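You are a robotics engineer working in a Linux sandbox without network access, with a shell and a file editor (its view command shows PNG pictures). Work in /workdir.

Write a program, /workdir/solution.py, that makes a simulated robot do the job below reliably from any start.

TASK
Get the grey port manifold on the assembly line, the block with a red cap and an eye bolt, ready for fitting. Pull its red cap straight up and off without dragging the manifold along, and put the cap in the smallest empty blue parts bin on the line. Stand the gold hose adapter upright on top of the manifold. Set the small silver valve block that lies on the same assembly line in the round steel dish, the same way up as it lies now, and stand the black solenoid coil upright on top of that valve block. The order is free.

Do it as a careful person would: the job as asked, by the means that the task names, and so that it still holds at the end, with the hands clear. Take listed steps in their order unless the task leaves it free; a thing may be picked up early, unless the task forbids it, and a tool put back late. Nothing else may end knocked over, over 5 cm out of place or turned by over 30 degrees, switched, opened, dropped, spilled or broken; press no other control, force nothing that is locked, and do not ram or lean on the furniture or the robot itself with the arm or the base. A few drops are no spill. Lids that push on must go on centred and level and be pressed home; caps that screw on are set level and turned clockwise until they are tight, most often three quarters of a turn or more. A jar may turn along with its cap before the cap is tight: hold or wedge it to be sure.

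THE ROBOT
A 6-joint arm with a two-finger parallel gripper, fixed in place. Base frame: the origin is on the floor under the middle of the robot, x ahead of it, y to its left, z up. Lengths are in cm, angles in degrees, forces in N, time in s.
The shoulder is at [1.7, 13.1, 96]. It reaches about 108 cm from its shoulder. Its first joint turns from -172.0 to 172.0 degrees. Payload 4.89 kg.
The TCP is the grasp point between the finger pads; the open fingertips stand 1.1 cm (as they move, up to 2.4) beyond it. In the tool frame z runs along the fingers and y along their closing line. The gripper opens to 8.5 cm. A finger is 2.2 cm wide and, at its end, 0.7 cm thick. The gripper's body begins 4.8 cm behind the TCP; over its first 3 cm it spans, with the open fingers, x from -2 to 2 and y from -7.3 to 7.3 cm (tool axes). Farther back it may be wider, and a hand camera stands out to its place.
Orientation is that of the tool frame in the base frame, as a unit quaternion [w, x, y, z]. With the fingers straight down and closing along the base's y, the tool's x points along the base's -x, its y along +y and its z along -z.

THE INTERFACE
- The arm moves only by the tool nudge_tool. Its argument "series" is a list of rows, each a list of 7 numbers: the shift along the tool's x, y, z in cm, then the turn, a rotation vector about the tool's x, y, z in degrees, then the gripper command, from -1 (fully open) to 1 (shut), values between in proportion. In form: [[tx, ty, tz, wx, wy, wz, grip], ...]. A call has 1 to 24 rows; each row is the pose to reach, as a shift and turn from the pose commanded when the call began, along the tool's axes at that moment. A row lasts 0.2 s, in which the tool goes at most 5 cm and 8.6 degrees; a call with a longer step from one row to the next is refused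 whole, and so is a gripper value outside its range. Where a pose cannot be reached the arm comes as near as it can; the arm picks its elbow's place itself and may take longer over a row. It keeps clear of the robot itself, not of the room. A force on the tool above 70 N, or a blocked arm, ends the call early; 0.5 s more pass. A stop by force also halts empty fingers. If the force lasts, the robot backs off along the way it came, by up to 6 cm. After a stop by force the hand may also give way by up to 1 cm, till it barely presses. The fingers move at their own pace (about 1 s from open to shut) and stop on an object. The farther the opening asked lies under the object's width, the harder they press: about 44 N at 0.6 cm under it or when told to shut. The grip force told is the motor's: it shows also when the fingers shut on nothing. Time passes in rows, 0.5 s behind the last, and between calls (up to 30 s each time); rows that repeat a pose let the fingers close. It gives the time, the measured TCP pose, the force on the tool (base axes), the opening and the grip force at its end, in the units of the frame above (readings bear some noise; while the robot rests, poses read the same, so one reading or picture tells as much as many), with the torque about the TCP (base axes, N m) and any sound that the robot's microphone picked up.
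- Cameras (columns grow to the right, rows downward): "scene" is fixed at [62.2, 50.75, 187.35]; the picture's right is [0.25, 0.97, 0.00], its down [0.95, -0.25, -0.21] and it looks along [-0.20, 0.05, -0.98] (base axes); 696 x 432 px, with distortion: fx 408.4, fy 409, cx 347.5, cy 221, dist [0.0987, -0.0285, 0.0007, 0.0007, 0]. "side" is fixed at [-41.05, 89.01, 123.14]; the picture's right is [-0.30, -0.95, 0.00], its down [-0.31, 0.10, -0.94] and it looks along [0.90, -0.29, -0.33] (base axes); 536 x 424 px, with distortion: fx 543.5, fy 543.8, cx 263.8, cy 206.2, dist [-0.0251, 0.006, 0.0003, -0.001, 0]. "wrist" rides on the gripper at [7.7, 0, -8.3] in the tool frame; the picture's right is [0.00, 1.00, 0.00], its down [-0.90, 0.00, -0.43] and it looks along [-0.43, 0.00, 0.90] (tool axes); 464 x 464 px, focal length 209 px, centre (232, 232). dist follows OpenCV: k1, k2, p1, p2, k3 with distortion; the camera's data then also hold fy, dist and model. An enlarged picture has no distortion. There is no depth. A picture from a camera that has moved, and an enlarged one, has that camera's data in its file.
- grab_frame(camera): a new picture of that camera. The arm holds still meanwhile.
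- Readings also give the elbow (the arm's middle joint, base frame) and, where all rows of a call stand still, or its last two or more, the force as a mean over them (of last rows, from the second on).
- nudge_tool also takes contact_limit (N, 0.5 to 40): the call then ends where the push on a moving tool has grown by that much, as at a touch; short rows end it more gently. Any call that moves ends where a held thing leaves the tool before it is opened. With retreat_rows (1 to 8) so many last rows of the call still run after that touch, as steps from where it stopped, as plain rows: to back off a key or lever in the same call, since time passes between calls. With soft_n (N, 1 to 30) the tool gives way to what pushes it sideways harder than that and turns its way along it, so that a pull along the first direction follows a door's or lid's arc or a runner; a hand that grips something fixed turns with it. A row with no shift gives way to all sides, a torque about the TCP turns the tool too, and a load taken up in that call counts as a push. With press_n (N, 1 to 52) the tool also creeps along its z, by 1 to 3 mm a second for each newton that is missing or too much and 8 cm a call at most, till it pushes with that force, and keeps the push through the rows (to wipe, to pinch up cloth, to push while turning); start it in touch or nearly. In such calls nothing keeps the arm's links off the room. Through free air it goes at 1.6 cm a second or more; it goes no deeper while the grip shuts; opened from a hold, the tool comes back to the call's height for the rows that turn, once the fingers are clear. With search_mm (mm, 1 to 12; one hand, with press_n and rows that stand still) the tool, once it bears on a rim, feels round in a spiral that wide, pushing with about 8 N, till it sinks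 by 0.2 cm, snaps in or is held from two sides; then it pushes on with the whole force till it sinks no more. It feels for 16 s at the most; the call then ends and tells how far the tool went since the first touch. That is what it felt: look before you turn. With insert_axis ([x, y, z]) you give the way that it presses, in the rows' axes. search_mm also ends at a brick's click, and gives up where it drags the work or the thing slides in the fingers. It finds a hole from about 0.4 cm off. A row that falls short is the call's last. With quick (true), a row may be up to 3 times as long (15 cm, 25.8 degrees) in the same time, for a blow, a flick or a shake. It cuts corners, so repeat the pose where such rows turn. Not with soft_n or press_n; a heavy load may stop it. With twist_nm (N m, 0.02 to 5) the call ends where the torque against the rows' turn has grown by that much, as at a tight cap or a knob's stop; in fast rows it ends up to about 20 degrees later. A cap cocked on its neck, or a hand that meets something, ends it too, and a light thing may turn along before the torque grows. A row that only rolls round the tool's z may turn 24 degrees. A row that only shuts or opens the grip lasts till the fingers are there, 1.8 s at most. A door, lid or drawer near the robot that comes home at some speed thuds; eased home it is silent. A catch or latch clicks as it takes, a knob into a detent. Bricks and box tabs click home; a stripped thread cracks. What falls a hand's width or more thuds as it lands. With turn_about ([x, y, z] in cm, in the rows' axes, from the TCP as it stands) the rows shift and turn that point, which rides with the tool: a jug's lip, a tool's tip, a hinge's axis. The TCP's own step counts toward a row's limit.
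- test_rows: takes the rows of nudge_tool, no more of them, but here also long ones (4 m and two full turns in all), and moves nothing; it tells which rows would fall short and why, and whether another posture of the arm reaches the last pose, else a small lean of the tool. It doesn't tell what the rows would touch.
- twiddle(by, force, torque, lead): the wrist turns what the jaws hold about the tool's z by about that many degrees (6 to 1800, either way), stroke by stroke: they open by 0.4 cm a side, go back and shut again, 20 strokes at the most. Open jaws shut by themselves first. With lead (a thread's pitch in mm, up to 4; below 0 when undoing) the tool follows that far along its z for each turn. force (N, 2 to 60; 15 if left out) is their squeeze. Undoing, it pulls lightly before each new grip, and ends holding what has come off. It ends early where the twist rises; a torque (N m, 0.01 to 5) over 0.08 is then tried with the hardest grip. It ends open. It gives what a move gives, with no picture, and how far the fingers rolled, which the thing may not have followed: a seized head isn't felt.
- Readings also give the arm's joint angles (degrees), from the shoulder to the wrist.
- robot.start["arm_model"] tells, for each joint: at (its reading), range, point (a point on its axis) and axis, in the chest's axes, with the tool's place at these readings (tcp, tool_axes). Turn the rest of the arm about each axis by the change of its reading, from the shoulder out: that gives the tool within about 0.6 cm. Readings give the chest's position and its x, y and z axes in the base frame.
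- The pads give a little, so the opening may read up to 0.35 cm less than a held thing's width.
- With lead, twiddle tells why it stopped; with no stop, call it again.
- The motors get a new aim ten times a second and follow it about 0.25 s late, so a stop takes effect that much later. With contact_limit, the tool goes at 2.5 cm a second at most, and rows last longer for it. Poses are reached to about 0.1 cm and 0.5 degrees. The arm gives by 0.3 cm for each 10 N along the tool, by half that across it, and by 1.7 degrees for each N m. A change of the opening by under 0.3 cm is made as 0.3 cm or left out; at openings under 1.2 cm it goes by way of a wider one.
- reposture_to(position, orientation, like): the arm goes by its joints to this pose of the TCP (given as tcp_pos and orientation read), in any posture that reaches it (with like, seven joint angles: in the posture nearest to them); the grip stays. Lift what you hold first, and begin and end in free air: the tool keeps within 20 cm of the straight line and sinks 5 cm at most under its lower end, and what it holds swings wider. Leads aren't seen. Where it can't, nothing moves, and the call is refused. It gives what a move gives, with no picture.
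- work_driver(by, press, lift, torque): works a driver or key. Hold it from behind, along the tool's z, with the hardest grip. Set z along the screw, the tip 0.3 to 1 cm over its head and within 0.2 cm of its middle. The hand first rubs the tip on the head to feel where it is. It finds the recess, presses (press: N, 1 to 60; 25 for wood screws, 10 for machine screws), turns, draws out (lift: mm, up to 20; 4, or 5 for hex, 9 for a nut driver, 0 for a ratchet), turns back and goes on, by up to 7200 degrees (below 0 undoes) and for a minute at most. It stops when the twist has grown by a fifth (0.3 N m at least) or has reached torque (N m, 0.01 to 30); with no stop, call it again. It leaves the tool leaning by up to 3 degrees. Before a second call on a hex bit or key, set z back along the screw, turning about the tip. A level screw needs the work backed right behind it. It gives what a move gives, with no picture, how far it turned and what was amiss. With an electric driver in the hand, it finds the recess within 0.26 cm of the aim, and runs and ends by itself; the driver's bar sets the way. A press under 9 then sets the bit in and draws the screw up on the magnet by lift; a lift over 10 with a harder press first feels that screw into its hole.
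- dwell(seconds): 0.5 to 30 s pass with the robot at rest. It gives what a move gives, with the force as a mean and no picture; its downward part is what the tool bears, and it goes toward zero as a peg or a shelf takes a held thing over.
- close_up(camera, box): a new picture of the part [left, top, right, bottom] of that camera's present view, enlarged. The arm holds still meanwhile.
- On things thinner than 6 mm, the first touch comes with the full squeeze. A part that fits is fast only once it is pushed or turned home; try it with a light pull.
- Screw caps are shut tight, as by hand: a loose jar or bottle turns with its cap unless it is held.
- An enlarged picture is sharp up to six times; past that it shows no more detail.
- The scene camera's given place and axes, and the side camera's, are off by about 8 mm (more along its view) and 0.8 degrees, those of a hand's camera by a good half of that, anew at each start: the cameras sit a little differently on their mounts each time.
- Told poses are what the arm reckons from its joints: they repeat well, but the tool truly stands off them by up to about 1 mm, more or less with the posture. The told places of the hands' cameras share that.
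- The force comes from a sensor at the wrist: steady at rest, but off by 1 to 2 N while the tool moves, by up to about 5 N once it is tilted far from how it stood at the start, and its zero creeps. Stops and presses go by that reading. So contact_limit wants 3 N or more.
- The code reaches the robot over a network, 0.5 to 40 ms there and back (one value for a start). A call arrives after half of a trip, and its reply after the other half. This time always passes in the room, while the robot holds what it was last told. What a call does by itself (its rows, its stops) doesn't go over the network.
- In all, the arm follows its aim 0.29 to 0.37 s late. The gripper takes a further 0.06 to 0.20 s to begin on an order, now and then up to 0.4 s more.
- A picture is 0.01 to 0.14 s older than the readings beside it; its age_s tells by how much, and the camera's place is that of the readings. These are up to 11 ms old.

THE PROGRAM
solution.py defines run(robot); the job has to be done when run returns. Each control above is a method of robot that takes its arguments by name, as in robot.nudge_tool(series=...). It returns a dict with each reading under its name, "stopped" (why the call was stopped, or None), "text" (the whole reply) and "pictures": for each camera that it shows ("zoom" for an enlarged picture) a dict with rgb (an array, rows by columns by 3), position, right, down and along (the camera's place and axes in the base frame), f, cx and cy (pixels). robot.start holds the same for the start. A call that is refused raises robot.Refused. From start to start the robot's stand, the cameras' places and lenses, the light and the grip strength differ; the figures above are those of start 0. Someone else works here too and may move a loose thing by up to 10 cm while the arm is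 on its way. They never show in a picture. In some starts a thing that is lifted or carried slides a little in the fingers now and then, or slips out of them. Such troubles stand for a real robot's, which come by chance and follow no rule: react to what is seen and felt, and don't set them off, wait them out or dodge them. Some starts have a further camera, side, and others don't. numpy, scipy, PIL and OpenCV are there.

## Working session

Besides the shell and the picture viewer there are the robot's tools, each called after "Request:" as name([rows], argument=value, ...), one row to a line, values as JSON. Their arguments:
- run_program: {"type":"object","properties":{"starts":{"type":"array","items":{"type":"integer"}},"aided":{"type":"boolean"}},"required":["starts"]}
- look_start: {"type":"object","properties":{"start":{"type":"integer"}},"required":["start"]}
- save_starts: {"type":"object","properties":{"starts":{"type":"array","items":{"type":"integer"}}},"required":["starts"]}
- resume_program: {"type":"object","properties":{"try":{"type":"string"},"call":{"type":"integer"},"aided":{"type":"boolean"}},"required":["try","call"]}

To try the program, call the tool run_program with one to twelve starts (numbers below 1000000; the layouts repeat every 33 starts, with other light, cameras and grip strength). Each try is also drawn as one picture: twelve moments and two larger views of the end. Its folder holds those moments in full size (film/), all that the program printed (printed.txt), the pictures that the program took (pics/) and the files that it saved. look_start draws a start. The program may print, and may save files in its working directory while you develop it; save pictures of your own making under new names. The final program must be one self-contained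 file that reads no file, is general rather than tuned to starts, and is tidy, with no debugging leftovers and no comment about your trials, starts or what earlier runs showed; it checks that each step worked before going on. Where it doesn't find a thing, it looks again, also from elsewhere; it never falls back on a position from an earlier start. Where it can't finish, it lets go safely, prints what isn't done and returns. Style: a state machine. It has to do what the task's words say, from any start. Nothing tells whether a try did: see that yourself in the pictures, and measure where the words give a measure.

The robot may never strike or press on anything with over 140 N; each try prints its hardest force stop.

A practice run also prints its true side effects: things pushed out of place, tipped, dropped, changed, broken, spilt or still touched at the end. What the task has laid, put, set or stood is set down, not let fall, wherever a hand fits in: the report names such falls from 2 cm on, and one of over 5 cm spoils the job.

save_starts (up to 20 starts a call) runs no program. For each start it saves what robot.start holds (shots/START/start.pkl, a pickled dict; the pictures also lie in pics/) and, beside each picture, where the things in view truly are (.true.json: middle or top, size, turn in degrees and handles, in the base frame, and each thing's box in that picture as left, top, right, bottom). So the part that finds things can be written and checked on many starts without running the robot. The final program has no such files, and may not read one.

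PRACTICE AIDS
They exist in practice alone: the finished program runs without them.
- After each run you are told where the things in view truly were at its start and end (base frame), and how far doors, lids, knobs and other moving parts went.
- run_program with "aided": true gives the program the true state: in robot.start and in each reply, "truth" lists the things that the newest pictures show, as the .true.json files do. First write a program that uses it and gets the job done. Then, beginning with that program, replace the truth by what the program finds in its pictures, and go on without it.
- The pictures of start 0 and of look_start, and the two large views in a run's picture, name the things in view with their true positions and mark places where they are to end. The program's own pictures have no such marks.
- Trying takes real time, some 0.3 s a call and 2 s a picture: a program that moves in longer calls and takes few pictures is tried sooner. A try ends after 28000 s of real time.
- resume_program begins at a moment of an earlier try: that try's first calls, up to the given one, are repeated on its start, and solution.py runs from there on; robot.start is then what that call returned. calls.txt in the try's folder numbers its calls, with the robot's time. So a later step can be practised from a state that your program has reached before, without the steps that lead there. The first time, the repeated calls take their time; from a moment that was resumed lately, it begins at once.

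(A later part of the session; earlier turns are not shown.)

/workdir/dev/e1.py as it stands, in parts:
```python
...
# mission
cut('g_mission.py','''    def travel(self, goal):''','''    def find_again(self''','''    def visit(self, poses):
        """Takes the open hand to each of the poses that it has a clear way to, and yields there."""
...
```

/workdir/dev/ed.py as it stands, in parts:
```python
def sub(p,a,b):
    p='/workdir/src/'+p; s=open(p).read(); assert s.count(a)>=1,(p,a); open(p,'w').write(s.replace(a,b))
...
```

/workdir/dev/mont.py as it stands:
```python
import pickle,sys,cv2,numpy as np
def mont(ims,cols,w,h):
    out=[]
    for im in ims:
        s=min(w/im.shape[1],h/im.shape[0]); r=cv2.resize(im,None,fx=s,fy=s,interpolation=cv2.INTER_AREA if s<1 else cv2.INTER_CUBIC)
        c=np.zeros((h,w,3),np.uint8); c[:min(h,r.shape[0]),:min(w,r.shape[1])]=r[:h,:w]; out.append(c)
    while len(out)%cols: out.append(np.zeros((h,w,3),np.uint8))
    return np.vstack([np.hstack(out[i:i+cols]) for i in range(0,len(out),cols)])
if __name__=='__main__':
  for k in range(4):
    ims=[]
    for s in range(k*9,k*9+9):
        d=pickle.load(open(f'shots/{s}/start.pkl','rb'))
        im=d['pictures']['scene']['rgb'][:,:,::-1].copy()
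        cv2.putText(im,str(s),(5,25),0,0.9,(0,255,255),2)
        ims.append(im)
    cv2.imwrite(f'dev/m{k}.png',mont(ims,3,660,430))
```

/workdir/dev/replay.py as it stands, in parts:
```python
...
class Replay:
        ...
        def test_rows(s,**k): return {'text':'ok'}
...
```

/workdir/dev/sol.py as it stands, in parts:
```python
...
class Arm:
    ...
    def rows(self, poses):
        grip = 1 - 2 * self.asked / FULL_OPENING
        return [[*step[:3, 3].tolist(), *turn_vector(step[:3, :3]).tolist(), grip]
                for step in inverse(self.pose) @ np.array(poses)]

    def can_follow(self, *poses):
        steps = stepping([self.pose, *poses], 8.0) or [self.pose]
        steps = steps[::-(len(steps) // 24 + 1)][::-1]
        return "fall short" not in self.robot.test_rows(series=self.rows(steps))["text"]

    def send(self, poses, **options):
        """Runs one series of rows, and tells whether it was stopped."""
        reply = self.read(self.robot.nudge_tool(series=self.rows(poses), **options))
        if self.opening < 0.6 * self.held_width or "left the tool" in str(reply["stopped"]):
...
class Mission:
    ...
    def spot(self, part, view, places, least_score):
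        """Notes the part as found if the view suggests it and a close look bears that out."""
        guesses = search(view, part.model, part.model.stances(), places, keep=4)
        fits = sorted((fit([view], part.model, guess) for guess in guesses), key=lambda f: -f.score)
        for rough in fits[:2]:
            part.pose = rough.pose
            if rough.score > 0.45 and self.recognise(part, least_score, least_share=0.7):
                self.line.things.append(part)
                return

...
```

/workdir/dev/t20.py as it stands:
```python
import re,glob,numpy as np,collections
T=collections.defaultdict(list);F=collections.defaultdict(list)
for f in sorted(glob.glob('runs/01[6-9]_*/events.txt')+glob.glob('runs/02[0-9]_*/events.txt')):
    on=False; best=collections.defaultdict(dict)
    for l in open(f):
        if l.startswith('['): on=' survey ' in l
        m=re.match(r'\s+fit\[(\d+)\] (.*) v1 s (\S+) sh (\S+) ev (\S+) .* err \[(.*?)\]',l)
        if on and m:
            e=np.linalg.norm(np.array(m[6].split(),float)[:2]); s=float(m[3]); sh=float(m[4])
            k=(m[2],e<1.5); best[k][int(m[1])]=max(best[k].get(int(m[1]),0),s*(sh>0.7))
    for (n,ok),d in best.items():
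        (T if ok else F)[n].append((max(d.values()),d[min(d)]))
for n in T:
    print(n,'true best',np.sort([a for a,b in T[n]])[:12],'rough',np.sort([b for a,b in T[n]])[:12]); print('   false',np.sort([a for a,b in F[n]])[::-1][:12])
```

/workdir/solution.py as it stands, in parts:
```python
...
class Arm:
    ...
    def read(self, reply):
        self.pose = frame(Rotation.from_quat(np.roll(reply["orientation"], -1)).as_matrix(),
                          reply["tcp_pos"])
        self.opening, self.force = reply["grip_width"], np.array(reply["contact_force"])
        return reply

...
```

```bash
cd /workdir; grep -n -E "^\[|!!|coil" runs/024_start45/events.txt | head -70 | cut -c1-190; cat dev/show.py dev/t7.py; python3 dev/t20.py
```

```text
1:[0] t=0 cpu=0 find_manifold  tcp [ 26.43  39.91 106.15] ang [ 0. -0. -0.] w 8.53 F [0. 0. 0.]
20:[8] t=4.2 cpu=1 map_line  tcp [ 30.39  45.86 118.05] ang [57.  5.  0.] w 8.53 F [ 0.2 -0.8 -0.1]
22:[19] t=11.9 cpu=2 calibrate  tcp [ 21.1   61.33 118.13] ang [62.  5.  0.] w 8.53 F [ 0.2  1.1 -1. ]
25:[39] t=30.8 cpu=3 survey  tcp [33.05 61.75 99.58] ang [146.   0.   0.] w 8.53 F [ 0.1 -0.3  0.2]
30:    fit[46] solenoid coil v1 s 0.22 sh 1.00 ev -40 at [89.24 -8.32 77.82] yaw 30 tilt 0 err [ 40.34 -48.74  -0.18] dyaw -15 ttilt 0
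31:    fit[46] solenoid coil v1 s 0.16 sh 1.00 ev -60 at [109.14  11.84  77.82] yaw -62 tilt 0 err [ 59.41 -28.35  -0.18] dyaw -107 ttilt 0
32:    fit[46] solenoid coil v1 s 0.00 sh 0.56 ev -32 at [97.42 34.25 77.82] yaw 146 tilt 0 err [48.56 -5.15 -0.18] dyaw 101 ttilt 0
33:    fit[46] solenoid coil v1 s 0.00 sh 0.62 ev -44 at [96.23 31.45 77.82] yaw -128 tilt 0 err [46.56 -8.08 -0.18] dyaw -173 ttilt 0
51:    fit[53] solenoid coil v1 s 0.00 sh 0.70 ev -49 at [101.87  28.23  77.82] yaw 169 tilt 0 err [ 52.79 -11.08  -0.18] dyaw 124 ttilt 0
52:    fit[53] solenoid coil v1 s 0.00 sh 0.58 ev -48 at [102.04  28.52  77.82] yaw -14 tilt 0 err [ 52.7  -11.96  -0.18] dyaw -59 ttilt 0
53:    fit[53] solenoid coil v1 s 0.03 sh 0.61 ev -42 at [78.33 51.55 77.82] yaw -122 tilt 0 err [28.62 11.97 -0.18] dyaw -167 ttilt 0
54:    fit[53] solenoid coil v1 s 0.10 sh 0.89 ev -68 at [77.57 50.21 77.82] yaw -11 tilt 0 err [28.25  9.72 -0.18] dyaw -56 ttilt 0
71:    fit[61] solenoid coil v1 s 0.45 sh 1.00 ev -9 at [48.71 40.32 77.82] yaw 43 tilt 0 err [-0.08 -0.02 -0.18] dyaw -2 ttilt 0
72:    fit[61] solenoid coil v1 s 0.41 sh 1.00 ev -12 at [48.97 40.03 77.82] yaw 136 tilt 0 err [ 0.18  0.56 -0.18] dyaw 91 ttilt 0
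73:    fit[61] solenoid coil v1 s 0.40 sh 1.00 ev -17 at [49.01 40.5  77.82] yaw -38 tilt 0 err [-0.56  0.12 -0.18] dyaw -83 ttilt 0
74:    fit[61] solenoid coil v1 s 0.40 sh 1.00 ev -14 at [48.59 40.28 77.82] yaw -135 tilt 0 err [-1.03  0.8  -0.18] dyaw 180 ttilt 0
75:    fit[66] solenoid coil v1 s 0.29 sh 1.00 ev -27 at [47.53 41.35 77.82] yaw 39 tilt 0 err [-1.29  0.98 -0.18] dyaw -6 ttilt 0
76:    fit[66] solenoid coil v1 s 0.30 sh 1.00 ev -29 at [47.59 40.86 77.82] yaw 165 tilt 0 err [-1.45  1.53 -0.18] dyaw 120 ttilt 0
77:    fit[66] solenoid coil v1 s 0.26 sh 1.00 ev -30 at [47.39 41.52 77.82] yaw 98 tilt 0 err [-1.21  1.7  -0.18] dyaw 53 ttilt 0
78:    fit[66] solenoid coil v1 s 0.15 sh 1.00 ev -58 at [47.45 41.35 77.82] yaw -49 tilt 0 err [-2.2   1.06 -0.18] dyaw -94 ttilt 0
79:    fit[70] solenoid coil v1 s 0.28 sh 1.00 ev -30 at [ 31.02 106.23  77.82] yaw -156 tilt 0 err [-18.43  66.88  -0.18] dyaw 159 ttilt 0
80:    fit[70] solenoid coil v1 s 0.40 sh 1.00 ev -11 at [ 30.14 106.11  77.82] yaw 146 tilt 0 err [-18.72  66.71  -0.18] dyaw 101 ttilt 0
81:    fit[70] solenoid coil v1 s 0.39 sh 1.00 ev -15 at [ 30.84 107.01  77.82] yaw 54 tilt 0 err [-17.87  66.76  -0.18] dyaw 9 ttilt 0
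82:    fit[70] solenoid coil v1 s 0.25 sh 1.00 ev -33 at [ 30.45 105.61  77.82] yaw 109 tilt 0 err [-18.18  65.91  -0.18] dyaw 64 ttilt 0
83:  !! Trouble('not found: solenoid coil')
84:[73] t=65.5 cpu=19 survey  tcp [  9.51  77.68 108.32] ang [46. 10. -0.] w 8.53 F [-0.2  0.2 -0.3]
85:  !! Refused('-152.01533811010916 is not a number from -150 to 150')
86:[73] t=65.5 cpu=19 survey  tcp [  9.51  77.68 108.32] ang [46. 10. -0.] w 8.53 F [-0.2  0.2 -0.3]
87:    fit[115] solenoid coil v1 s 0.14 sh 1.00 ev -49 at [111.81   9.46  77.82] yaw 55 tilt 0 err [ 63.1  -30.79  -0.18] dyaw 10 ttilt 0
88:    fit[115] solenoid coil v1 s 0.19 sh 1.00 ev -39 at [111.8    9.5   77.82] yaw 146 tilt 0 err [ 62.94 -29.9   -0.18] dyaw 101 ttilt 0
89:    fit[115] solenoid coil v1 s 0.18 sh 1.00 ev -55 at [111.78   9.58  77.82] yaw -26 tilt 0 err [ 62.31 -30.86  -0.18] dyaw -71 ttilt 0
90:    fit[115] solenoid coil v1 s 0.09 sh 1.00 ev -71 at [111.35   8.55  77.82] yaw -120 tilt 0 err [ 61.63 -31.05  -0.18] dyaw -165 ttilt 0
91:    fit[120] solenoid coil v1 s 0.23 sh 1.00 ev -39 at [94.64 38.72 77.82] yaw 31 tilt 0 err [45.74 -1.7  -0.18] dyaw -14 ttilt 0
92:    fit[120] solenoid coil v1 s 0.29 sh 1.00 ev -31 at [97.46 39.89 77.82] yaw -151 tilt 0 err [47.97  0.51 -0.18] dyaw 164 ttilt 0
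93:    fit[120] solenoid coil v1 s 0.33 sh 1.00 ev -24 at [97.93 40.62 77.82] yaw -173 tilt 0 err [48.66  1.32 -0.18] dyaw 142 ttilt 0
94:    fit[120] solenoid coil v1 s 0.49 sh 1.00 ev -1 at [97.27 40.55 77.82] yaw -115 tilt 0 err [47.53  0.9  -0.18] dyaw -160 ttilt 0
95:    fit[121] solenoid coil v1 s 0.34 sh 1.00 ev -27 at [97.94 40.72 77.82] yaw -113 tilt 0 err [48.19  1.06 -0.18] dyaw -158 ttilt 0
96:    fit[121] solenoid coil v1 s 0.34 sh 1.00 ev -28 at [97.82 40.59 77.82] yaw -37 tilt 0 err [48.25  0.22 -0.18] dyaw -82 ttilt 0
97:    fit[121] solenoid coil v1 s 0.29 sh 1.00 ev -24 at [98.15 40.69 77.82] yaw 89 tilt 0 err [49.55  0.78 -0.18] dyaw 44 ttilt 0
98:    fit[121] solenoid coil v1 s 0.26 sh 1.00 ev -31 at [97.92 40.7  77.82] yaw 153 tilt 0 err [48.99  1.33 -0.18] dyaw 108 ttilt 0
99:    fit[125] solenoid coil v1 s 0.65 sh 1.00 ev 20 at [48.84 40.44 77.82] yaw 43 tilt 0 err [ 0.05  0.1  -0.18] dyaw -2 ttilt 0
100:    fit[125] solenoid coil v1 s 0.47 sh 1.00 ev -4 at [48.73 40.21 77.82] yaw 115 tilt 0 err [ 0.07  0.56 -0.18] dyaw 70 ttilt 0
101:    fit[125] solenoid coil v1 s 0.49 sh 1.00 ev -2 at [48.79 40.43 77.82] yaw -127 tilt 0 err [-0.88  0.9  -0.18] dyaw -172 ttilt 0
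102:    fit[125] solenoid coil v1 s 0.42 sh 1.00 ev -14 at [48.64 39.93 77.82] yaw -55 tilt 0 err [-1.05 -0.32 -0.18] dyaw -100 ttilt 0
103:    fit[126] solenoid coil v1 s 0.98 sh 1.00 ev 68 at [48.83 40.24 77.82] yaw 45 tilt 0 err [ 0.05 -0.09 -0.18] dyaw -0 ttilt 0
104:    fit[126] solenoid coil v1 s 0.88 sh 1.00 ev 49 at [48.84 40.22 77.82] yaw 134 tilt 0 err [ 0.07  0.73 -0.18] dyaw 89 ttilt 0
105:    fit[126] solenoid coil v1 s 0.75 sh 1.00 ev 41 at [48.83 40.23 77.82] yaw -134 tilt 0 err [-0.8   0.75 -0.18] dyaw -179 ttilt 0
106:    fit[126] solenoid coil v1 s 0.70 sh 1.00 ev 34 at [48.77 40.26 77.82] yaw -52 tilt 0 err [-0.9  -0.01 -0.18] dyaw -97 ttilt 0
107:[138] t=96.7 cpu=26 choose_bin  tcp [ -0.39  78.34 104.46] ang [21. 26.  0.] w 8.53 F [ 0.5  0.2 -0.1]
109:[159] t=107.2 cpu=27 next_job  tcp [ 24.48  81.44 107.62] ang [-9.  5.  0.] w 8.53 F [ 0.6  0.1 -0.8]
110:[159] t=107.2 cpu=27 locate red cap tcp [ 24.48  81.44 107.62] ang [-9.  5.  0.] w 8.53 F [ 0.6  0.1 -0.8]
113:[183] t=113.8 cpu=40 approach red cap tcp [ 33.06  61.29 101.7 ] ang [46. 10.  0.] w 8.53 F [-0.7  0.7 -0.3]
117:[191] t=136.1 cpu=40 grip red cap tcp [35.04 63.4  86.39] ang [15. 15.  0.] w 6.12 F [ 0.5  0.8 -0.6]
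118:[192] t=137.6 cpu=40 lift red cap tcp [35.04 63.57 86.45] ang [16. 15.  0.] w 3.23 F [-0.2  4.6  1.1]
124:[195] t=141.2 cpu=40 carry red cap tcp [35.   63.64 88.9 ] ang [16. 15. -0.] w 3.23 F [-0.6  0.1 -0.5]
132:[204] t=151.6 cpu=41 set_down red cap tcp [27.76 84.98 88.95] ang [45. 15.  0.] w 3.23 F [-0.1  0.9 -1.3]
139:[207] t=157.0 cpu=41 release red cap tcp [27.82 85.07 81.11] ang [45. 16.  0.] w 3.23 F [ 0.3  0.4 -0.6]
140:[209] t=160.9 cpu=41 locate red cap tcp [25.89 83.12 90.7 ] ang [45. 16. -0.] w 5.12 F [-0.3  0.7 -1. ]
143:[215] t=163.8 cpu=41 next_job red cap tcp [26.77 83.94 97.93] ang [46. 10. -0.] w 8.53 F [ 0.   1.3 -0.1]
144:[215] t=163.8 cpu=41 locate hose adapter tcp [26.77 83.94 97.93] ang [46. 10. -0.] w 8.53 F [ 0.   1.3 -0.1]
147:[225] t=169.1 cpu=43 approach hose adapter tcp [37.24 44.25 96.97] ang [46. 10.  0.] w 8.53 F [0.5 0.6 0.1]
151:[233] t=178.8 cpu=43 grip hose adapter tcp [39.46 46.4  81.79] ang [46.  5.  0.] w 4.91 F [ 0.6  0.1 -0.6]
152:[234] t=180.5 cpu=43 lift hose adapter tcp [39.46 46.4  81.79] ang [46.  5.  0.] w 2.09 F [ 0.4  0.4 -0.6]
158:[236] t=182.6 cpu=43 carry hose adapter tcp [39.47 46.41 83.43] ang [46.  5.  0.] w 2.09 F [-0.3  0.2 -1.8]
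166:[246] t=196.0 cpu=44 set_down hose adapter tcp [34.71 62.96 91.03] ang [45.  4.  0.] w 2.09 F [ 0.2  0.2 -1.2]
173:[249] t=199.6 cpu=44 release hose adapter tcp [34.7  63.   87.39] ang [46.  4.  0.] w 2.09 F [-0.1  0.9 -0.3]
174:[251] t=203.5 cpu=44 locate hose adapter tcp [34.13 62.49 97.37] ang [46.  4.  0.] w 3.88 F [ 0.5  0.1 -1.6]
177:[257] t=206.4 cpu=44 next_job hose adapter tcp [ 30.96  59.1  100.74] ang [46. 10. -0.] w 8.53 F [ 0.   0.7 -0.7]
178:[257] t=206.4 cpu=44 locate valve block tcp [ 30.96  59.1  100.74] ang [46. 10. -0.] w 8.53 F [ 0.   0.7 -0.7]
182:[268] t=214.2 cpu=44 approach valve block tcp [71.08 40.6  97.52] ang [46. 10. -0.] w 8.53 F [ 0.1 -0.3  0.2]
# show.py run idx... : montage of logged pictures (the nearest earlier picture)
from util import *
L=pickle.load(open(f'runs/{sys.argv[1]}/log.pkl','rb'))
ims=[]
for i in map(int,sys.argv[2:]):
    while not L[i][2].get('pictures'): i-=1
    P=L[i][2]['pictures']; p=P.get('zoom') or P['wrist']
    ims.append(txt(p['rgb'][:,:,::-1].copy(),str(i)))
cv2.imwrite('dev/a.png',mont(ims,min(4,len(ims)),400,400))
from util import *
run=sys.argv[1]
L=pickle.load(open(f'runs/{run}/log.pkl','rb')); last=None
for i in range(int(sys.argv[2]),min(len(L),int(sys.argv[3]))):
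    n,kw,d,st=L[i]
    for t in d.get('truth') or []:
        if sys.argv[4] in t['name'] and 'size' in t:
            s=f"{t['centre']} yaw {t['yaw']} tilt {t['tilt']} z {t['foot_top_z']}"
            if s!=last: print(i,st,n,d.get('time_s'),d.get('tcp_pos'),'w',d.get('grip_width'),'F',d.get('contact_force'),'|',s,'|',(d.get('stopped') or '')[:60])
            last=s
valve block true best [0.95 0.95 0.95 0.95 0.95 0.96 0.96 0.96 0.96 0.96 0.96 0.96] rough [0.76 0.85 0.86 0.86 0.87 0.87 0.87 0.87 0.88 0.88 0.89 0.89]
   false [0.7  0.65 0.64 0.64 0.64 0.63 0.63 0.63 0.62 0.62 0.62 0.62]
steel dish true best [0.99 0.99 0.99 1.   1.   1.   1.   1.   1.   1.   1.   1.  ] rough [0.71 0.76 0.8  0.81 0.81 0.81 0.82 0.82 0.83 0.83 0.84 0.85]
   false [0.63 0.62 0.59 0.57 0.56 0.55 0.54 0.54 0.53 0.53 0.53 0.53]
hose adapter true best [0.97 0.98 0.98 0.98 0.98 0.98 0.98 0.98 0.98 0.99 0.99 0.99] rough [0.71 0.74 0.75 0.75 0.75 0.75 0.76 0.76 0.77 0.77 0.77 0.77]
   false [0.5  0.47 0.47 0.46 0.45 0.44 0.43 0.43 0.43 0.43 0.42 0.42]
solenoid coil true best [0.75 0.76 0.79 0.79 0.79 0.79 0.79 0.8  0.8  0.8  0.8  0.8 ] rough [0.45 0.47 0.48 0.49 0.5  0.5  0.52 0.52 0.52 0.53 0.53 0.54]
   false [0.67 0.49 0.39 0.37 0.36 0.33 0.32 0.32 0.3  0.3  0.29 0.29]
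```

```bash
cd /workdir; export PYTHONPATH=/workdir/dev:$PYTHONPATH; cat dev/util.py; python3 dev/show.py 024_start45 61 66 125 126
```

```text
import sys,pickle,re; sys.path.insert(0,'/workdir/dev')
import numpy as np,cv2
np.set_printoptions(precision=2,suppress=True,linewidth=160)
import sol as S
from mont import mont
NAMES={'port manifold':'MANIFOLD','port cap':'CAP','hose adapter':'ADAPTER','new solenoid coil':'COIL','valve block':'BLOCK','steel parts dish':'DISH'}
def tpose(t):
    R=S.turn(S.Z,t['yaw']); p=np.array([*t['centre'][:2],t['foot_top_z'][0]])
    if t['name']=='new solenoid coil': p=p+R@[0,0.6,0]
    return S.frame(R,p)
def draw(pic,view,items,sc=1):
    im=cv2.resize(pic['rgb'][:,:,::-1].copy(),None,fx=sc,fy=sc,interpolation=cv2.INTER_CUBIC)
    for model,pose in items:
        P,_,_,col=S.outline(model,pose,view.eye); ok=view.sees(P)
        for u,c in zip(view.project(P)[ok],col[ok]):
            cv2.circle(im,tuple((((u+0.5)*sc-0.5)*16).round().astype(int)),16,(0,255,0) if c<0 else (255,0,255),-1,cv2.LINE_AA,4)
    return im
def drawsolids(im,view,pose,solids,sc=1):
    for s in solids:
        for a,b,_,_ in s.edges():
            P=S.apply(pose,np.linspace(a,b,12)); loc=S.apply(S.inverse(view.camera),P); u=view.project(P)[loc[:,2]>1]
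            if len(u)>1: cv2.polylines(im,[(np.clip(u,-3000,3000)*sc).round().astype(np.int32)],False,(0,255,255),1,cv2.LINE_AA)
    return im
def txt(im,s): cv2.putText(im,s,(5,20),0,0.6,(0,0,255),2); return im
_L={}
def log(run):
    if run not in _L: _L[run]=pickle.load(open(f'/workdir/runs/{run}/log.pkl','rb'))
    return _L[run]
def mount(run):
    l=[l for l in open(f'/workdir/runs/{run}/events.txt') if l.startswith('  mount')][-1]
    v=np.array(re.findall(r'-?\d+\.\d*',l),float); return S.frame(S.turn(v[3:6],1),v[:3])
def pic(run,i):
    P=log(run)[i][2]['pictures']; return P.get('zoom') or P['wrist']
def tool(run,i):
    while 'tcp_pos' not in log(run)[i][2]: i-=1
    d=log(run)[i][2]; return S.frame(S.Rotation.from_quat(np.roll(d['orientation'],-1)).as_matrix(),d['tcp_pos']),d['grip_width']
def view(run,i):
    T,w=tool(run,i); return S.View(pic(run,i),mount(run),[(T,S.hand_model(round(w,1)).solids[:-1])])
def truth(run,i,name):
    return [t for t in log(run)[i][2]['truth'] if name in t['name'] and 'size' in t][0]
```

View /workdir/dev/a.png

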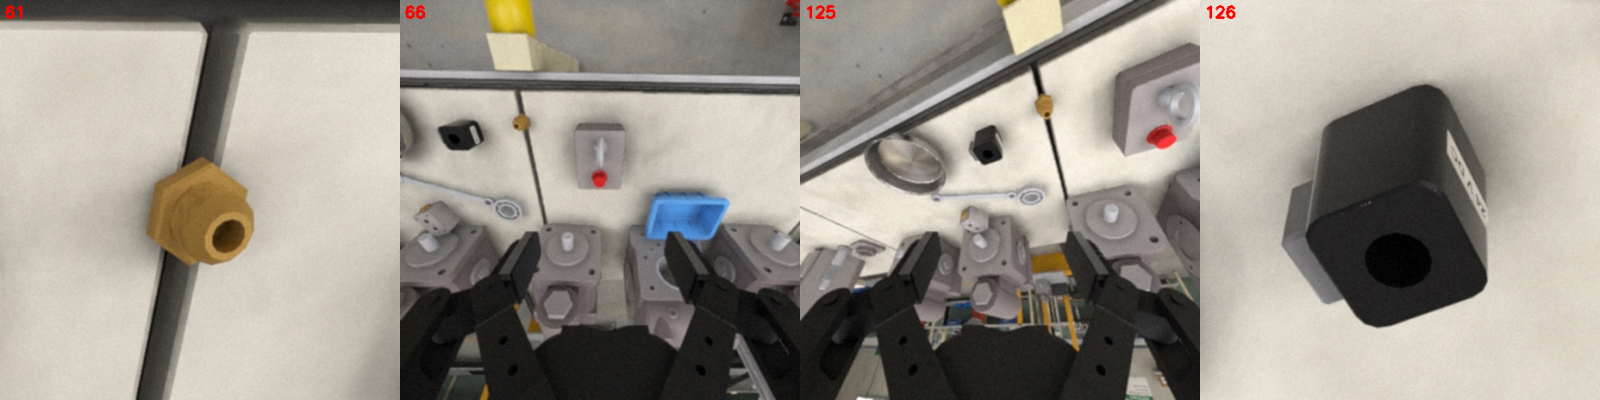

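```bash
cd /workdir; export PYTHONPATH=/workdir/dev:$PYTHONPATH; sed -i "s#glob.glob('runs/01\[6-9\]_\*/events.txt')+glob.glob('runs/02\[0-9\]_\*/events.txt')#glob.glob('runs/02[2-9]_*/events.txt')#" dev/t20.py; python3 dev/t20.py; grep -h -A3 "^\[.* survey " runs/024_start4[0-2]/events.txt | cut -c1-150 | head; python3 - <<'E'
import pickle,glob
for r in ('024_start45','024_start40','024_start41'):
    L=pickle.load(open(f'runs/{r}/log.pkl','rb'))
    print(r,[ (i,[round(x) for x in l[2]['tcp_pos']]) for i,l in enumerate(L) if l[3]=='survey' and l[0]=='nudge_tool'])
E
```

```text
valve block true best [0.95 0.95 0.95 0.96 0.96 0.96 0.96 0.97 0.97 0.97 0.97 0.97] rough [0.76 0.85 0.86 0.86 0.87 0.88 0.89 0.89 0.91 0.91 0.92 0.92]
   false [0.63 0.62 0.62 0.61 0.6  0.6  0.6  0.58 0.57 0.56 0.55 0.52]
steel dish true best [0.99 1.   1.   1.   1.   1.   1.   1.   1.   1.   1.   1.  ] rough [0.76 0.81 0.81 0.81 0.84 0.86 0.88 0.89 0.89 0.89 0.9  0.9 ]
   false [0.62 0.57 0.56 0.54 0.53 0.51 0.51 0.49 0.49 0.49 0.48 0.47]
hose adapter true best [0.98 0.98 0.98 0.99 0.99 0.99 0.99 0.99 0.99 0.99 0.99 0.99] rough [0.75 0.76 0.77 0.78 0.78 0.79 0.79 0.8  0.8  0.8  0.8  0.8 ]
   false [0.5  0.46 0.43 0.43 0.4  0.39 0.39 0.38 0.35 0.34 0.32 0.32]
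solenoid coil true best [0.91 0.93 0.94 0.94 0.94 0.95 0.95 0.95 0.95 0.95 0.95 0.95] rough [0.45 0.48 0.5  0.52 0.52 0.53 0.57 0.61 0.62 0.63 0.65 0.66]
   false [0.49 0.37 0.36 0.32 0.32 0.3  0.29 0.27 0.26 0.24 0.24 0.24]
[45] t=34.6 cpu=3 survey  tcp [61.96 10.92 99.75] ang [100.   0.   0.] w 8.52 F [-0.4  0.2  0.1]
    fit[53] hose adapter v1 s 0.34 sh 1.00 ev -30 at [ 75.38 -32.55  77.93] yaw 43 tilt 0 err [ 19.38 -27.55  -0.07] dyaw 43 ttilt 0
    fit[53] hose adapter v1 s 0.30 sh 1.00 ev -36 at [ 75.41 -32.53  77.93] yaw 12 tilt 0 err [ 19.41 -27.53  -0.07] dyaw 12 ttilt 0
    fit[53] hose adapter v1 s 0.00 sh 1.00 ev -89 at [ 68.07 -36.58  77.93] yaw 41 tilt 0 err [ 12.07 -31.58  -0.07] dyaw 41 ttilt 0
--
[37] t=27.2 cpu=2 survey  tcp [ 62.03  19.78 100.28] ang [100.  -0.   0.] w 8.53 F [ 0.  -0.4  0. ]
    fit[46] hose adapter v1 s 0.00 sh 1.00 ev -90 at [ 81.35 -67.67  77.85] yaw -16 tilt 0 err [ 25.35 -72.67  -0.15] dyaw -16 ttilt 0
    fit[46] hose adapter v1 s 0.00 sh 1.00 ev -90 at [ 80.99 -68.43  77.85] yaw 16 tilt 0 err [ 24.99 -73.43  -0.15] dyaw 16 ttilt 0
    fit[46] hose adapter v1 s 0.00 sh 1.00 ev -92 at [ 83.7  -69.3   77.85] yaw -22 tilt 0 err [ 27.7  -74.3   -0.15] dyaw -22 ttilt 0
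--
024_start45 [(44, [74, 17, 108]), (45, [90, 0, 108]), (52, [70, 19, 108]), (58, [50, 39, 109]), (59, [50, 39, 108]), (64, [29, 58, 108]), (65, [30, 58, 108]), (69, [10, 78, 108]), (112, [58, 24, 108]), (113, [80, 0, 105]), (114, [80, 0, 104]), (118, [60, 20, 104]), (119, [60, 20, 104]), (124, [40, 39, 104]), (129, [20, 59, 105]), (133, [0, 78, 104])]
024_start40 [(51, [57, -45, 109]), (52, [57, -45, 108]), (58, [57, -17, 109]), (59, [57, -17, 109]), (65, [56, 11, 109]), (69, [56, 39, 108]), (73, [56, 67, 109])]
024_start41 [(42, [58, -41, 108]), (43, [56, -64, 108]), (44, [57, -64, 109]), (45, [56, -64, 109]), (51, [56, -36, 108]), (52, [57, -36, 108]), (58, [57, -8, 108]), (59, [57, -8, 108]), (65, [57, 20, 109]), (66, [57, 20, 108]), (70, [57, 48, 108]), (71, [57, 48, 108])]
```

```bash
cd /workdir; export PYTHONPATH=/workdir/dev:$PYTHONPATH; python3 - <<'E'
from ed import *
sub('g_mission.py','rough.score > 0.45','rough.score > 0.25')
sub('d_arm.py','''        return "fall short" not in self.robot.test_rows(series=self.rows(steps))["text"]
''','''        try:
            return "fall short" not in self.robot.test_rows(series=self.rows(steps))["text"]
        except self.robot.Refused:      # too far to be tested at all
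            return False
''')
E
dev/build.sh; cp dev/sol.py solution.py; awk 'length>100' solution.py; python3 -m pyflakes solution.py 2>&1 | head; python3 -c "import solution"; grep -n "#" solution.py | grep -v -- "-----" | cut -c1-130
```

```text
python3.13: No module named pyflakes
170:    depth: float = 1.6      # how far the fingertips go past the point; this centres the pads on it
180:    body: list = ()         # the pieces with which it touches things, if not its solids
181:    deck: float = None      # the height at which other things stand in it or on it
182:    ups: tuple = (Z,)       # its directions that may point up, as far as they differ to the eye
183:    period: int = 360       # the turn after which it looks the same; 0 if it is round
184:    likeness: int = 360     # the turn after which it looks much the same
185:    spacing: float = 0.25   # between the points of its edges
186:    slack: float = 0.11     # how far its edges may lie from the true ones
196:        self.sides = normals[whole.distance(-offsets * normals) < 0.003]    # it can rest on these
274:EYE, PORT = (-3.3, 0.0), np.array([3.0, 0.0, 5.6])  # the manifold's eye bolt and its capped port
322:THROAT = 4.7    # how far in from the fingertips a wide thing can go before it meets the linkage
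367:DIRECTIONS = 8      # of edges, told apart in a search
368:GOOD_FIT = 0.62     # the score from which a thing counts as seen where it is expected
369:SURE_FIT = 0.85     # the score from which it counts as seen anywhere
517:        glossy = (colour == COLOURS.index("black"))[:, None]    # it pales at a grazing angle
536:    score: float    # how much of what should show of the model does, 0 to 1
537:    share: float    # how much of its outline is in view
538:    count: int      # how many points of its outline are in view
678:        except self.robot.Refused:      # too far to be tested at all
740:OVERHANG, HEADROOM = 3.5, 6.9   # machinery may stick out this far over the belt, from this height
741:LITTER = 2.0                    # flat things of up to this height may lie about on the belt
742:TOUCH = 1000.0                  # the cost of running into something
748:    pose: np.ndarray = None     # None until it has been found
749:    astray: bool = False        # if so, its pose is only a guess
889:STAND_OFF = 10.0                        # from how far the hand comes in, and how far it backs off
890:TAKING_SPARE, LEAVING_SPARE = 2.8, 1.8  # how much wider than a thing the fingers are opened
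896:    carrier: object     # a thing, or the line itself
914:    spots: list             # where to, in the carrier's frame; the first is the best
915:    leeway: float           # how far from there it may end
918:    after: "Job" = None     # what has to be done first
919:    set_down: bool = False  # whether the hand has let go of it there
920:    done: bool = False      # whether it has then been seen there
921:    checked: bool = False   # whether that was since the hand last handled anything
923:    stalls: int = 0         # how often it could not even be begun
924:    detours: list = field(default_factory=list)     # where the thing lay that was only re-laid
942:    hold: np.ndarray    # the thing's pose in the tool frame
957:             (-40, 30)]     # the hand's yaw, from facing the line, and its tilt
1037:            crosswise = abs(poses[-1][0, 2])    # the hand has more room to tilt along the belt
1099:MOST_SETBACKS = 12  # in one job, before it is given up
1101:DETOUR = 15.0       # the cost of putting a thing down on the belt to take it anew
1527:            if early < 0.4 or early > before - 0.2:     # an early touch has to repeat
```

```bash
cd /workdir; python3 - <<'E'
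import ast,collections,re
s=open('solution.py').read(); t=ast.parse(s)
words=collections.Counter(re.findall(r'[A-Za-z_]\w*',s))
names=set()
for n in ast.walk(t):
    if isinstance(n,(ast.FunctionDef,ast.ClassDef)): names.add(n.name)
    if isinstance(n,ast.Name) and isinstance(n.ctx,ast.Store): names.add(n.id)
    if isinstance(n,ast.Attribute) and isinstance(n.ctx,ast.Store): names.add(n.attr)
    if isinstance(n,ast.alias): names.add(n.asname or n.name)
    if isinstance(n,ast.arg): names.add(n.arg)
print([n for n in names if words[n]<2]); print('truth' in s, 'open(' in s, 'pickle' in s)
E
cp -r src src_v5
```

```text
['map_line', 'locate', 'finish', 'lift', 'next_job', 'find_manifold', 'survey', 'choose_bin', 'recover', 'carry', 'approach', 'release']
False False False
```

Request:
run_program(starts=[100,101,102,103,104,105,106,107,108,109,110,111])

```text
start 100: the program ran to its end; ended at 286 s after 300 calls; force stops 0; side effects: none; picture: runs/025_start100/film.png
truly, at the start (base frame, cm): port manifold middle [62.0, 10.0, 80.8], turned 0.0 degrees; port cap middle [65.0, 10.0, 84.7], turned 0.0 degrees; parts bin middle [76.5, 30.5, 81.0], turned 0.0 degrees; hose adapter middle [56.0, -5.0, 79.9], turned 0.0 degrees; valve block middle [79.3, -31.4, 80.5], turned 20.0 degrees; steel parts dish middle [56.0, -33.0, 80.1], turned 0.0 degrees; new solenoid coil middle [58.0, -16.6, 80.6], turned 0.0 degrees; lifting eye bolt middle [58.7, 10.0, 85.6], turned 0.0 degrees; ball bearing middle [77.3, -13.4, 78.9], turned 0.0 degrees; assembly line stop button middle [36.5, -4.0, 76.5], slid to 0.0 (shut 0.0, open 1.0); ring spanner middle [71.8, -27.5, 78.5], turned 70.0 degrees
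truly, at the end (base frame, cm): port manifold middle [62.0, 10.0, 80.8], turned 0.0 degrees; port cap middle [76.5, 30.5, 79.4], turned -15.0 degrees; parts bin middle [76.5, 30.5, 81.0], turned 0.0 degrees; hose adapter middle [64.4, 10.0, 85.5], turned 0.0 degrees; valve block middle [55.7, -33.1, 81.9], turned 15.0 degrees; steel parts dish middle [56.0, -33.0, 80.1], turned 0.0 degrees; new solenoid coil middle [55.8, -33.7, 87.0], turned 15.0 degrees; ring spanner middle [71.8, -27.5, 78.5], turned 70.0 degrees
truly, parts that move: assembly line stop button slides from 0 (shut) to 10 (open) mm: 0 at the start, 0 to 0 on the way, 0 at the end
All done.

start 101: the program ran to its end; ended at 296 s after 307 calls; force stops 0; side effects: none; picture: runs/025_start101/film.png
truly, at the start (base frame, cm): port manifold middle [62.0, 20.0, 80.8], turned 0.0 degrees; port cap middle [65.0, 20.0, 84.7], turned 0.0 degrees; parts bin middle [76.5, 40.5, 81.0], turned 0.0 degrees; hose adapter middle [56.0, 5.0, 79.9], turned 0.0 degrees; valve block middle [79.3, -21.4, 80.5], turned 20.0 degrees; steel parts dish middle [56.0, -23.0, 80.1], turned 0.0 degrees; new solenoid coil middle [58.0, -6.6, 80.6], turned 0.0 degrees; lifting eye bolt middle [58.7, 20.0, 85.6], turned 0.0 degrees; assembly line stop button middle [36.5, 6.0, 76.5], slid to 0.0 (shut 0.0, open 1.0)
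truly, at the end (base frame, cm): port manifold middle [62.0, 20.0, 80.8], turned 0.0 degrees; port cap middle [75.3, 40.6, 79.4], turned 15.0 degrees; parts bin middle [76.5, 40.5, 81.0], turned 0.0 degrees; hose adapter middle [64.4, 20.1, 85.5], turned 0.0 degrees; valve block middle [55.9, -23.0, 81.9], turned 15.0 degrees; steel parts dish middle [56.0, -23.0, 80.1], turned 0.0 degrees; new solenoid coil middle [56.0, -23.5, 87.0], turned 15.0 degrees; ring spanner middle [71.8, -17.5, 78.5], turned 70.0 degrees
truly, parts that move: assembly line stop button slides from 0 (shut) to 10 (open) mm: 0 at the start, 0 to 0 on the way, 0 at the end
All done.

start 102: the program ran to its end; ended at 290 s after 298 calls; force stops 0; side effects: none; picture: runs/025_start102/film.png
truly, at the start (base frame, cm): port manifold middle [33.2, 61.5, 80.8], turned 45.0 degrees; port cap middle [35.4, 63.6, 84.7], turned 45.0 degrees; parts bin middle [29.0, 86.2, 81.0], turned 45.0 degrees; hose adapter middle [39.6, 46.7, 79.9], turned 45.0 degrees; valve block middle [74.8, 44.5, 80.5], turned 65.0 degrees; steel parts dish middle [59.4, 26.9, 80.1], turned 45.0 degrees; new solenoid coil middle [49.2, 39.9, 80.6], turned 45.0 degrees; lifting eye bolt middle [30.9, 59.2, 85.6], turned 45.0 degrees
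truly, at the end (base frame, cm): port manifold middle [33.2, 61.5, 80.8], turned 45.0 degrees; port cap middle [28.9, 86.3, 79.4], turned 30.0 degrees; parts bin middle [29.0, 86.3, 81.0], turned 45.0 degrees; hose adapter middle [34.9, 63.2, 85.5], turned 40.0 degrees; valve block middle [59.3, 26.7, 81.9], turned 60.0 degrees; steel parts dish middle [59.4, 26.9, 80.1], turned 45.0 degrees; new solenoid coil middle [59.8, 26.3, 87.0], turned 60.0 degrees; ring spanner middle [66.7, 41.9, 78.5], turned 115.0 degrees; ball bearing middle [60.6, 55.8, 78.9], turned 45.0 degrees
truly, parts that move: assembly line stop button slides from 0 (shut) to 10 (open) mm: 0 at the start, 0 to 0 on the way, 0 at the end
All done.

start 103: the program ran to its end; ended at 285 s after 307 calls; force stops 0; side effects: none; picture: runs/025_start103/film.png
truly, at the start (base frame, cm): port manifold middle [62.0, 10.0, 80.8], turned 0.0 degrees; port cap middle [65.0, 10.0, 84.7], turned 0.0 degrees; parts bin middle [76.5, 30.5, 81.0], turned 0.0 degrees; hose adapter middle [56.0, -5.0, 79.9], turned 0.0 degrees; valve block middle [79.3, -31.4, 80.5], turned 20.0 degrees; steel parts dish middle [56.0, -33.0, 80.1], turned 0.0 degrees; new solenoid coil middle [58.0, -16.6, 80.6], turned 0.0 degrees; lifting eye bolt middle [58.7, 10.0, 85.6], turned 0.0 degrees
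truly, at the end (base frame, cm): port manifold middle [62.0, 10.0, 80.8], turned 0.0 degrees; port cap middle [76.5, 30.6, 79.4], turned 29.0 degrees; parts bin middle [76.5, 30.5, 81.0], turned 0.0 degrees; hose adapter middle [64.4, 10.0, 85.5], turned -1.0 degrees; valve block middle [55.9, -33.0, 81.9], turned 15.0 degrees; steel parts dish middle [56.0, -33.0, 80.1], turned 0.0 degrees; new solenoid coil middle [56.0, -33.7, 87.0], turned 15.0 degrees; ring spanner middle [71.8, -27.5, 78.5], turned 70.0 degrees
truly, parts that move: assembly line stop button slides from 0 (shut) to 10 (open) mm: 0 at the start, 0 to 0 on the way, 0 at the end
All done.

start 104: the program ran to its end; ended at 300 s after 300 calls; force stops 0; side effects: none; picture: runs/025_start104/film.png
truly, at the start (base frame, cm): port manifold middle [62.0, 20.0, 80.8], turned 0.0 degrees; port cap middle [65.0, 20.0, 84.7], turned 0.0 degrees; parts bin middle [76.5, 40.5, 81.0], turned 0.0 degrees; hose adapter middle [56.0, 5.0, 79.9], turned 0.0 degrees; valve block middle [79.3, -21.4, 80.5], turned 20.0 degrees; steel parts dish middle [56.0, -23.0, 80.1], turned 0.0 degrees; new solenoid coil middle [58.0, -6.6, 80.6], turned 0.0 degrees; lifting eye bolt middle [58.7, 20.0, 85.6], turned 0.0 degrees; assembly line stop button middle [36.5, 6.0, 76.5], slid to 0.0 (shut 0.0, open 1.0)
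truly, at the end (base frame, cm): port manifold middle [62.0, 20.0, 80.8], turned 0.0 degrees; port cap middle [76.5, 40.4, 79.4], turned 30.0 degrees; parts bin middle [76.5, 40.5, 81.0], turned 0.0 degrees; hose adapter middle [64.5, 20.0, 85.5], turned 0.0 degrees; valve block middle [55.6, -23.0, 81.9], turned 15.0 degrees; steel parts dish middle [56.0, -23.0, 80.1], turned 0.0 degrees; new solenoid coil middle [55.7, -23.7, 87.0], turned 15.0 degrees; ring spanner middle [71.8, -17.5, 78.5], turned 70.0 degrees; ball bearing middle [77.3, -3.4, 78.9], turned 0.0 degrees
truly, parts that move: assembly line stop button slides from 0 (shut) to 10 (open) mm: 0 at the start, 0 to 0 on the way, 0 at the end
All done.

start 105: the program ran to its end; ended at 391 s after 376 calls; force stops 0; side effects: none; picture: runs/025_start105/film.png
truly, at the start (base frame, cm): port manifold middle [33.2, 61.5, 80.8], turned 45.0 degrees; port cap middle [35.4, 63.6, 84.7], turned 45.0 degrees; parts bin middle [29.0, 86.2, 81.0], turned 45.0 degrees; hose adapter middle [39.6, 46.7, 79.9], turned 45.0 degrees; valve block middle [74.8, 44.5, 80.5], turned 65.0 degrees; steel parts dish middle [59.4, 26.9, 80.1], turned 45.0 degrees; new solenoid coil middle [49.2, 39.9, 80.6], turned 45.0 degrees; lifting eye bolt middle [30.9, 59.2, 85.6], turned 45.0 degrees; assembly line stop button middle [25.1, 33.6, 76.5], slid to 0.0 (shut 0.0, open 1.0)
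truly, at the end (base frame, cm): port manifold middle [33.2, 61.5, 80.8], turned 45.0 degrees; port cap middle [28.9, 86.2, 79.4], turned 75.0 degrees; parts bin middle [29.0, 86.2, 81.0], turned 45.0 degrees; hose adapter middle [34.8, 63.3, 85.5], turned 45.0 degrees; valve block middle [59.3, 26.8, 81.9], turned 60.0 degrees; steel parts dish middle [59.4, 26.9, 80.1], turned 45.0 degrees; new solenoid coil middle [59.7, 26.5, 87.0], turned 60.0 degrees; ring spanner middle [66.7, 41.9, 78.5], turned 115.0 degrees; ball bearing middle [60.7, 55.7, 78.9], turned 46.0 degrees
truly, parts that move: assembly line stop button slides from 0 (shut) to 10 (open) mm: 0 at the start, 0 to 0 on the way, 0 at the end
Setback in CARRY: it slipped out of the fingers.
All done.

start 106: the program ran to its end; ended at 293 s after 307 calls; force stops 0; side effects: none; picture: runs/025_start106/film.png
truly, at the start (base frame, cm): port manifold middle [62.0, 10.0, 80.8], turned 0.0 degrees; port cap middle [65.0, 10.0, 84.7], turned 0.0 degrees; parts bin middle [76.5, 30.5, 81.0], turned 0.0 degrees; hose adapter middle [56.0, -5.0, 79.9], turned 0.0 degrees; valve block middle [79.3, -31.4, 80.5], turned 20.0 degrees; steel parts dish middle [56.0, -33.0, 80.1], turned 0.0 degrees; new solenoid coil middle [58.0, -16.6, 80.6], turned 0.0 degrees; lifting eye bolt middle [58.7, 10.0, 85.6], turned 0.0 degrees; ball bearing middle [77.3, -13.4, 78.9], turned 0.0 degrees; pump body middle [91.0, 2.1, 90.7], turned -93.0 degrees; assembly line stop button middle [36.5, -4.0, 76.5], slid to 0.0 (shut 0.0, open 1.0); ring spanner middle [71.8, -27.5, 78.5], turned 70.0 degrees; pump casing middle [94.0, 27.0, 92.0], turned -90.0 degrees
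truly, at the end (base frame, cm): port manifold middle [62.0, 10.0, 80.8], turned 0.0 degrees; port cap middle [75.4, 30.5, 79.4], turned 30.0 degrees; parts bin middle [76.5, 30.5, 81.0], turned 0.0 degrees; hose adapter middle [64.3, 10.0, 85.5], turned 0.0 degrees; valve block middle [55.9, -33.0, 81.9], turned 14.0 degrees; steel parts dish middle [56.0, -33.0, 80.1], turned 0.0 degrees; new solenoid coil middle [56.0, -33.5, 87.0], turned 14.0 degrees; ring spanner middle [71.8, -27.5, 78.5], turned 70.0 degrees
truly, parts that move: assembly line stop button slides from 0 (shut) to 10 (open) mm: 0 at the start, 0 to 0 on the way, 0 at the end
All done.

start 107: the program ran to its end; ended at 305 s after 312 calls; force stops 0; side effects: none; picture: runs/025_start107/film.png
truly, at the start (base frame, cm): port manifold middle [62.0, 20.0, 80.8], turned 0.0 degrees; port cap middle [65.0, 20.0, 84.7], turned 0.0 degrees; parts bin middle [76.5, 40.5, 81.0], turned 0.0 degrees; hose adapter middle [56.0, 5.0, 79.9], turned 0.0 degrees; valve block middle [79.3, -21.4, 80.5], turned 20.0 degrees; steel parts dish middle [56.0, -23.0, 80.1], turned 0.0 degrees; new solenoid coil middle [58.0, -6.6, 80.6], turned 0.0 degrees; ring spanner middle [71.8, -17.5, 78.5], turned 70.0 degrees
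truly, at the end (base frame, cm): port manifold middle [62.0, 20.0, 80.8], turned 0.0 degrees; port cap middle [75.2, 40.4, 79.4], turned 29.0 degrees; parts bin middle [76.5, 40.5, 81.0], turned 0.0 degrees; hose adapter middle [64.4, 20.0, 85.5], turned -1.0 degrees; valve block middle [55.8, -23.0, 81.9], turned 15.0 degrees; steel parts dish middle [56.0, -23.0, 80.1], turned 0.0 degrees; new solenoid coil middle [55.9, -23.6, 87.0], turned 15.0 degrees; ring spanner middle [71.8, -17.5, 78.5], turned 70.0 degrees
truly, parts that move: assembly line stop button slides from 0 (shut) to 10 (open) mm: 0 at the start, 0 to 0 on the way, 0 at the end
All done.

start 108: the program ran to its end; ended at 293 s after 302 calls; force stops 0; side effects: none; picture: runs/025_start108/film.png
truly, at the start (base frame, cm): port manifold middle [33.2, 61.5, 80.8], turned 45.0 degrees; port cap middle [35.4, 63.6, 84.7], turned 45.0 degrees; parts bin middle [29.0, 86.2, 81.0], turned 45.0 degrees; hose adapter middle [39.6, 46.7, 79.9], turned 45.0 degrees; valve block middle [74.8, 44.5, 80.5], turned 65.0 degrees; steel parts dish middle [59.4, 26.9, 80.1], turned 45.0 degrees; new solenoid coil middle [49.2, 39.9, 80.6], turned 45.0 degrees
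truly, at the end (base frame, cm): port manifold middle [33.2, 61.5, 80.8], turned 45.0 degrees; port cap middle [28.2, 85.5, 79.4], turned 75.0 degrees; parts bin middle [29.0, 86.3, 81.0], turned 45.0 degrees; hose adapter middle [34.9, 63.2, 85.5], turned 45.0 degrees; valve block middle [59.2, 26.6, 81.9], turned 60.0 degrees; steel parts dish middle [59.4, 26.9, 80.1], turned 45.0 degrees; new solenoid coil middle [59.6, 26.3, 87.0], turned 60.0 degrees; ring spanner middle [66.7, 41.9, 78.5], turned 115.0 degrees; ball bearing middle [60.6, 55.8, 78.9], turned 45.0 degrees
truly, parts that move: assembly line stop button slides from 0 (shut) to 10 (open) mm: 0 at the start, 0 to 0 on the way, 0 at the end
All done.

start 109: the program ran to its end; ended at 337 s after 334 calls; force stops 0; side effects: none; picture: runs/025_start109/film.png
truly, at the start (base frame, cm): port manifold middle [62.0, 10.0, 80.8], turned 0.0 degrees; port cap middle [65.0, 10.0, 84.7], turned 0.0 degrees; parts bin middle [76.5, 30.5, 81.0], turned 0.0 degrees; hose adapter middle [56.0, -5.0, 79.9], turned 0.0 degrees; valve block middle [79.3, -31.4, 80.5], turned 20.0 degrees; steel parts dish middle [56.0, -33.0, 80.1], turned 0.0 degrees; new solenoid coil middle [58.0, -16.6, 80.6], turned 0.0 degrees; assembly line stop button middle [36.5, -4.0, 76.5], slid to 0.0 (shut 0.0, open 1.0); lifting eye bolt middle [58.7, 10.0, 85.6], turned 0.0 degrees; ring spanner middle [71.8, -27.5, 78.5], turned 70.0 degrees
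truly, at the end (base frame, cm): port manifold middle [62.0, 10.0, 80.8], turned 0.0 degrees; port cap middle [76.4, 30.5, 79.4], turned -16.0 degrees; parts bin middle [76.5, 30.5, 81.0], turned 0.0 degrees; hose adapter middle [64.4, 10.0, 85.5], turned 0.0 degrees; valve block middle [56.0, -33.1, 81.9], turned 15.0 degrees; steel parts dish middle [56.0, -33.0, 80.1], turned 0.0 degrees; new solenoid coil middle [56.1, -33.8, 87.0], turned 14.0 degrees; ring spanner middle [71.8, -27.5, 78.5], turned 70.0 degrees
truly, parts that move: assembly line stop button slides from 0 (shut) to 10 (open) mm: 0 at the start, 0 to 0 on the way, 0 at the end
Setback in CARRY: it slipped out of the fingers.
All done.

start 110: the program ran to its end; ended at 288 s after 308 calls; force stops 0; side effects: none; picture: runs/025_start110/film.png
truly, at the start (base frame, cm): port manifold middle [62.0, 20.0, 80.8], turned 0.0 degrees; port cap middle [65.0, 20.0, 84.7], turned 0.0 degrees; parts bin middle [76.5, 40.5, 81.0], turned 0.0 degrees; hose adapter middle [56.0, 5.0, 79.9], turned 0.0 degrees; valve block middle [79.3, -21.4, 80.5], turned 20.0 degrees; steel parts dish middle [56.0, -23.0, 80.1], turned 0.0 degrees; new solenoid coil middle [58.0, -6.6, 80.6], turned 0.0 degrees; lifting eye bolt middle [58.7, 20.0, 85.6], turned 0.0 degrees; assembly line stop button middle [36.5, 6.0, 76.5], slid to 0.0 (shut 0.0, open 1.0); ball bearing middle [77.3, -3.4, 78.9], turned 0.0 degrees; ring spanner middle [71.8, -17.5, 78.5], turned 70.0 degrees; pump body middle [91.0, 12.1, 90.7], turned -93.0 degrees
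truly, at the end (base frame, cm): port manifold middle [62.0, 20.0, 80.8], turned 0.0 degrees; port cap middle [76.6, 40.5, 79.4], turned 15.0 degrees; parts bin middle [76.5, 40.5, 81.0], turned 0.0 degrees; hose adapter middle [64.3, 20.1, 85.5], turned 1.0 degrees; valve block middle [55.6, -23.0, 81.9], turned 15.0 degrees; steel parts dish middle [56.0, -23.0, 80.1], turned 0.0 degrees; new solenoid coil middle [55.8, -23.5, 87.0], turned 15.0 degrees; ring spanner middle [71.8, -17.5, 78.5], turned 70.0 degrees
truly, parts that move: assembly line stop button slides from 0 (shut) to 10 (open) mm: 0 at the start, 0 to 0 on the way, 0 at the end
All done.

start 111: the program ran to its end; ended at 389 s after 369 calls; force stops 0; side effects: none; picture: runs/025_start111/film.png
truly, at the start (base frame, cm): port manifold middle [33.2, 61.5, 80.8], turned 45.0 degrees; port cap middle [35.4, 63.6, 84.7], turned 45.0 degrees; parts bin middle [29.0, 86.2, 81.0], turned 45.0 degrees; hose adapter middle [39.6, 46.7, 79.9], turned 45.0 degrees; valve block middle [74.8, 44.5, 80.5], turned 65.0 degrees; steel parts dish middle [59.4, 26.9, 80.1], turned 45.0 degrees; new solenoid coil middle [49.2, 39.9, 80.6], turned 45.0 degrees; lifting eye bolt middle [30.9, 59.2, 85.6], turned 45.0 degrees; assembly line stop button middle [25.1, 33.6, 76.5], slid to 0.0 (shut 0.0, open 1.0)
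truly, at the end (base frame, cm): port manifold middle [33.2, 61.5, 80.8], turned 45.0 degrees; port cap middle [29.0, 86.3, 79.4], turned 71.0 degrees; parts bin middle [29.0, 86.3, 81.0], turned 45.0 degrees; hose adapter middle [34.9, 63.0, 85.5], turned 77.0 degrees; valve block middle [59.4, 26.7, 81.9], turned 60.0 degrees; steel parts dish middle [59.4, 26.9, 80.1], turned 45.0 degrees; new solenoid coil middle [59.8, 26.3, 87.0], turned 60.0 degrees; ring spanner middle [66.7, 41.9, 78.5], turned 115.0 degrees
truly, parts that move: assembly line stop button slides from 0 (shut) to 10 (open) mm: 0 at the start, 0 to 0 on the way, 0 at the end
Setback in CARRY: it slipped out of the fingers.
Setback in APPROACH: there is no clear way for the hand.
All done.
```

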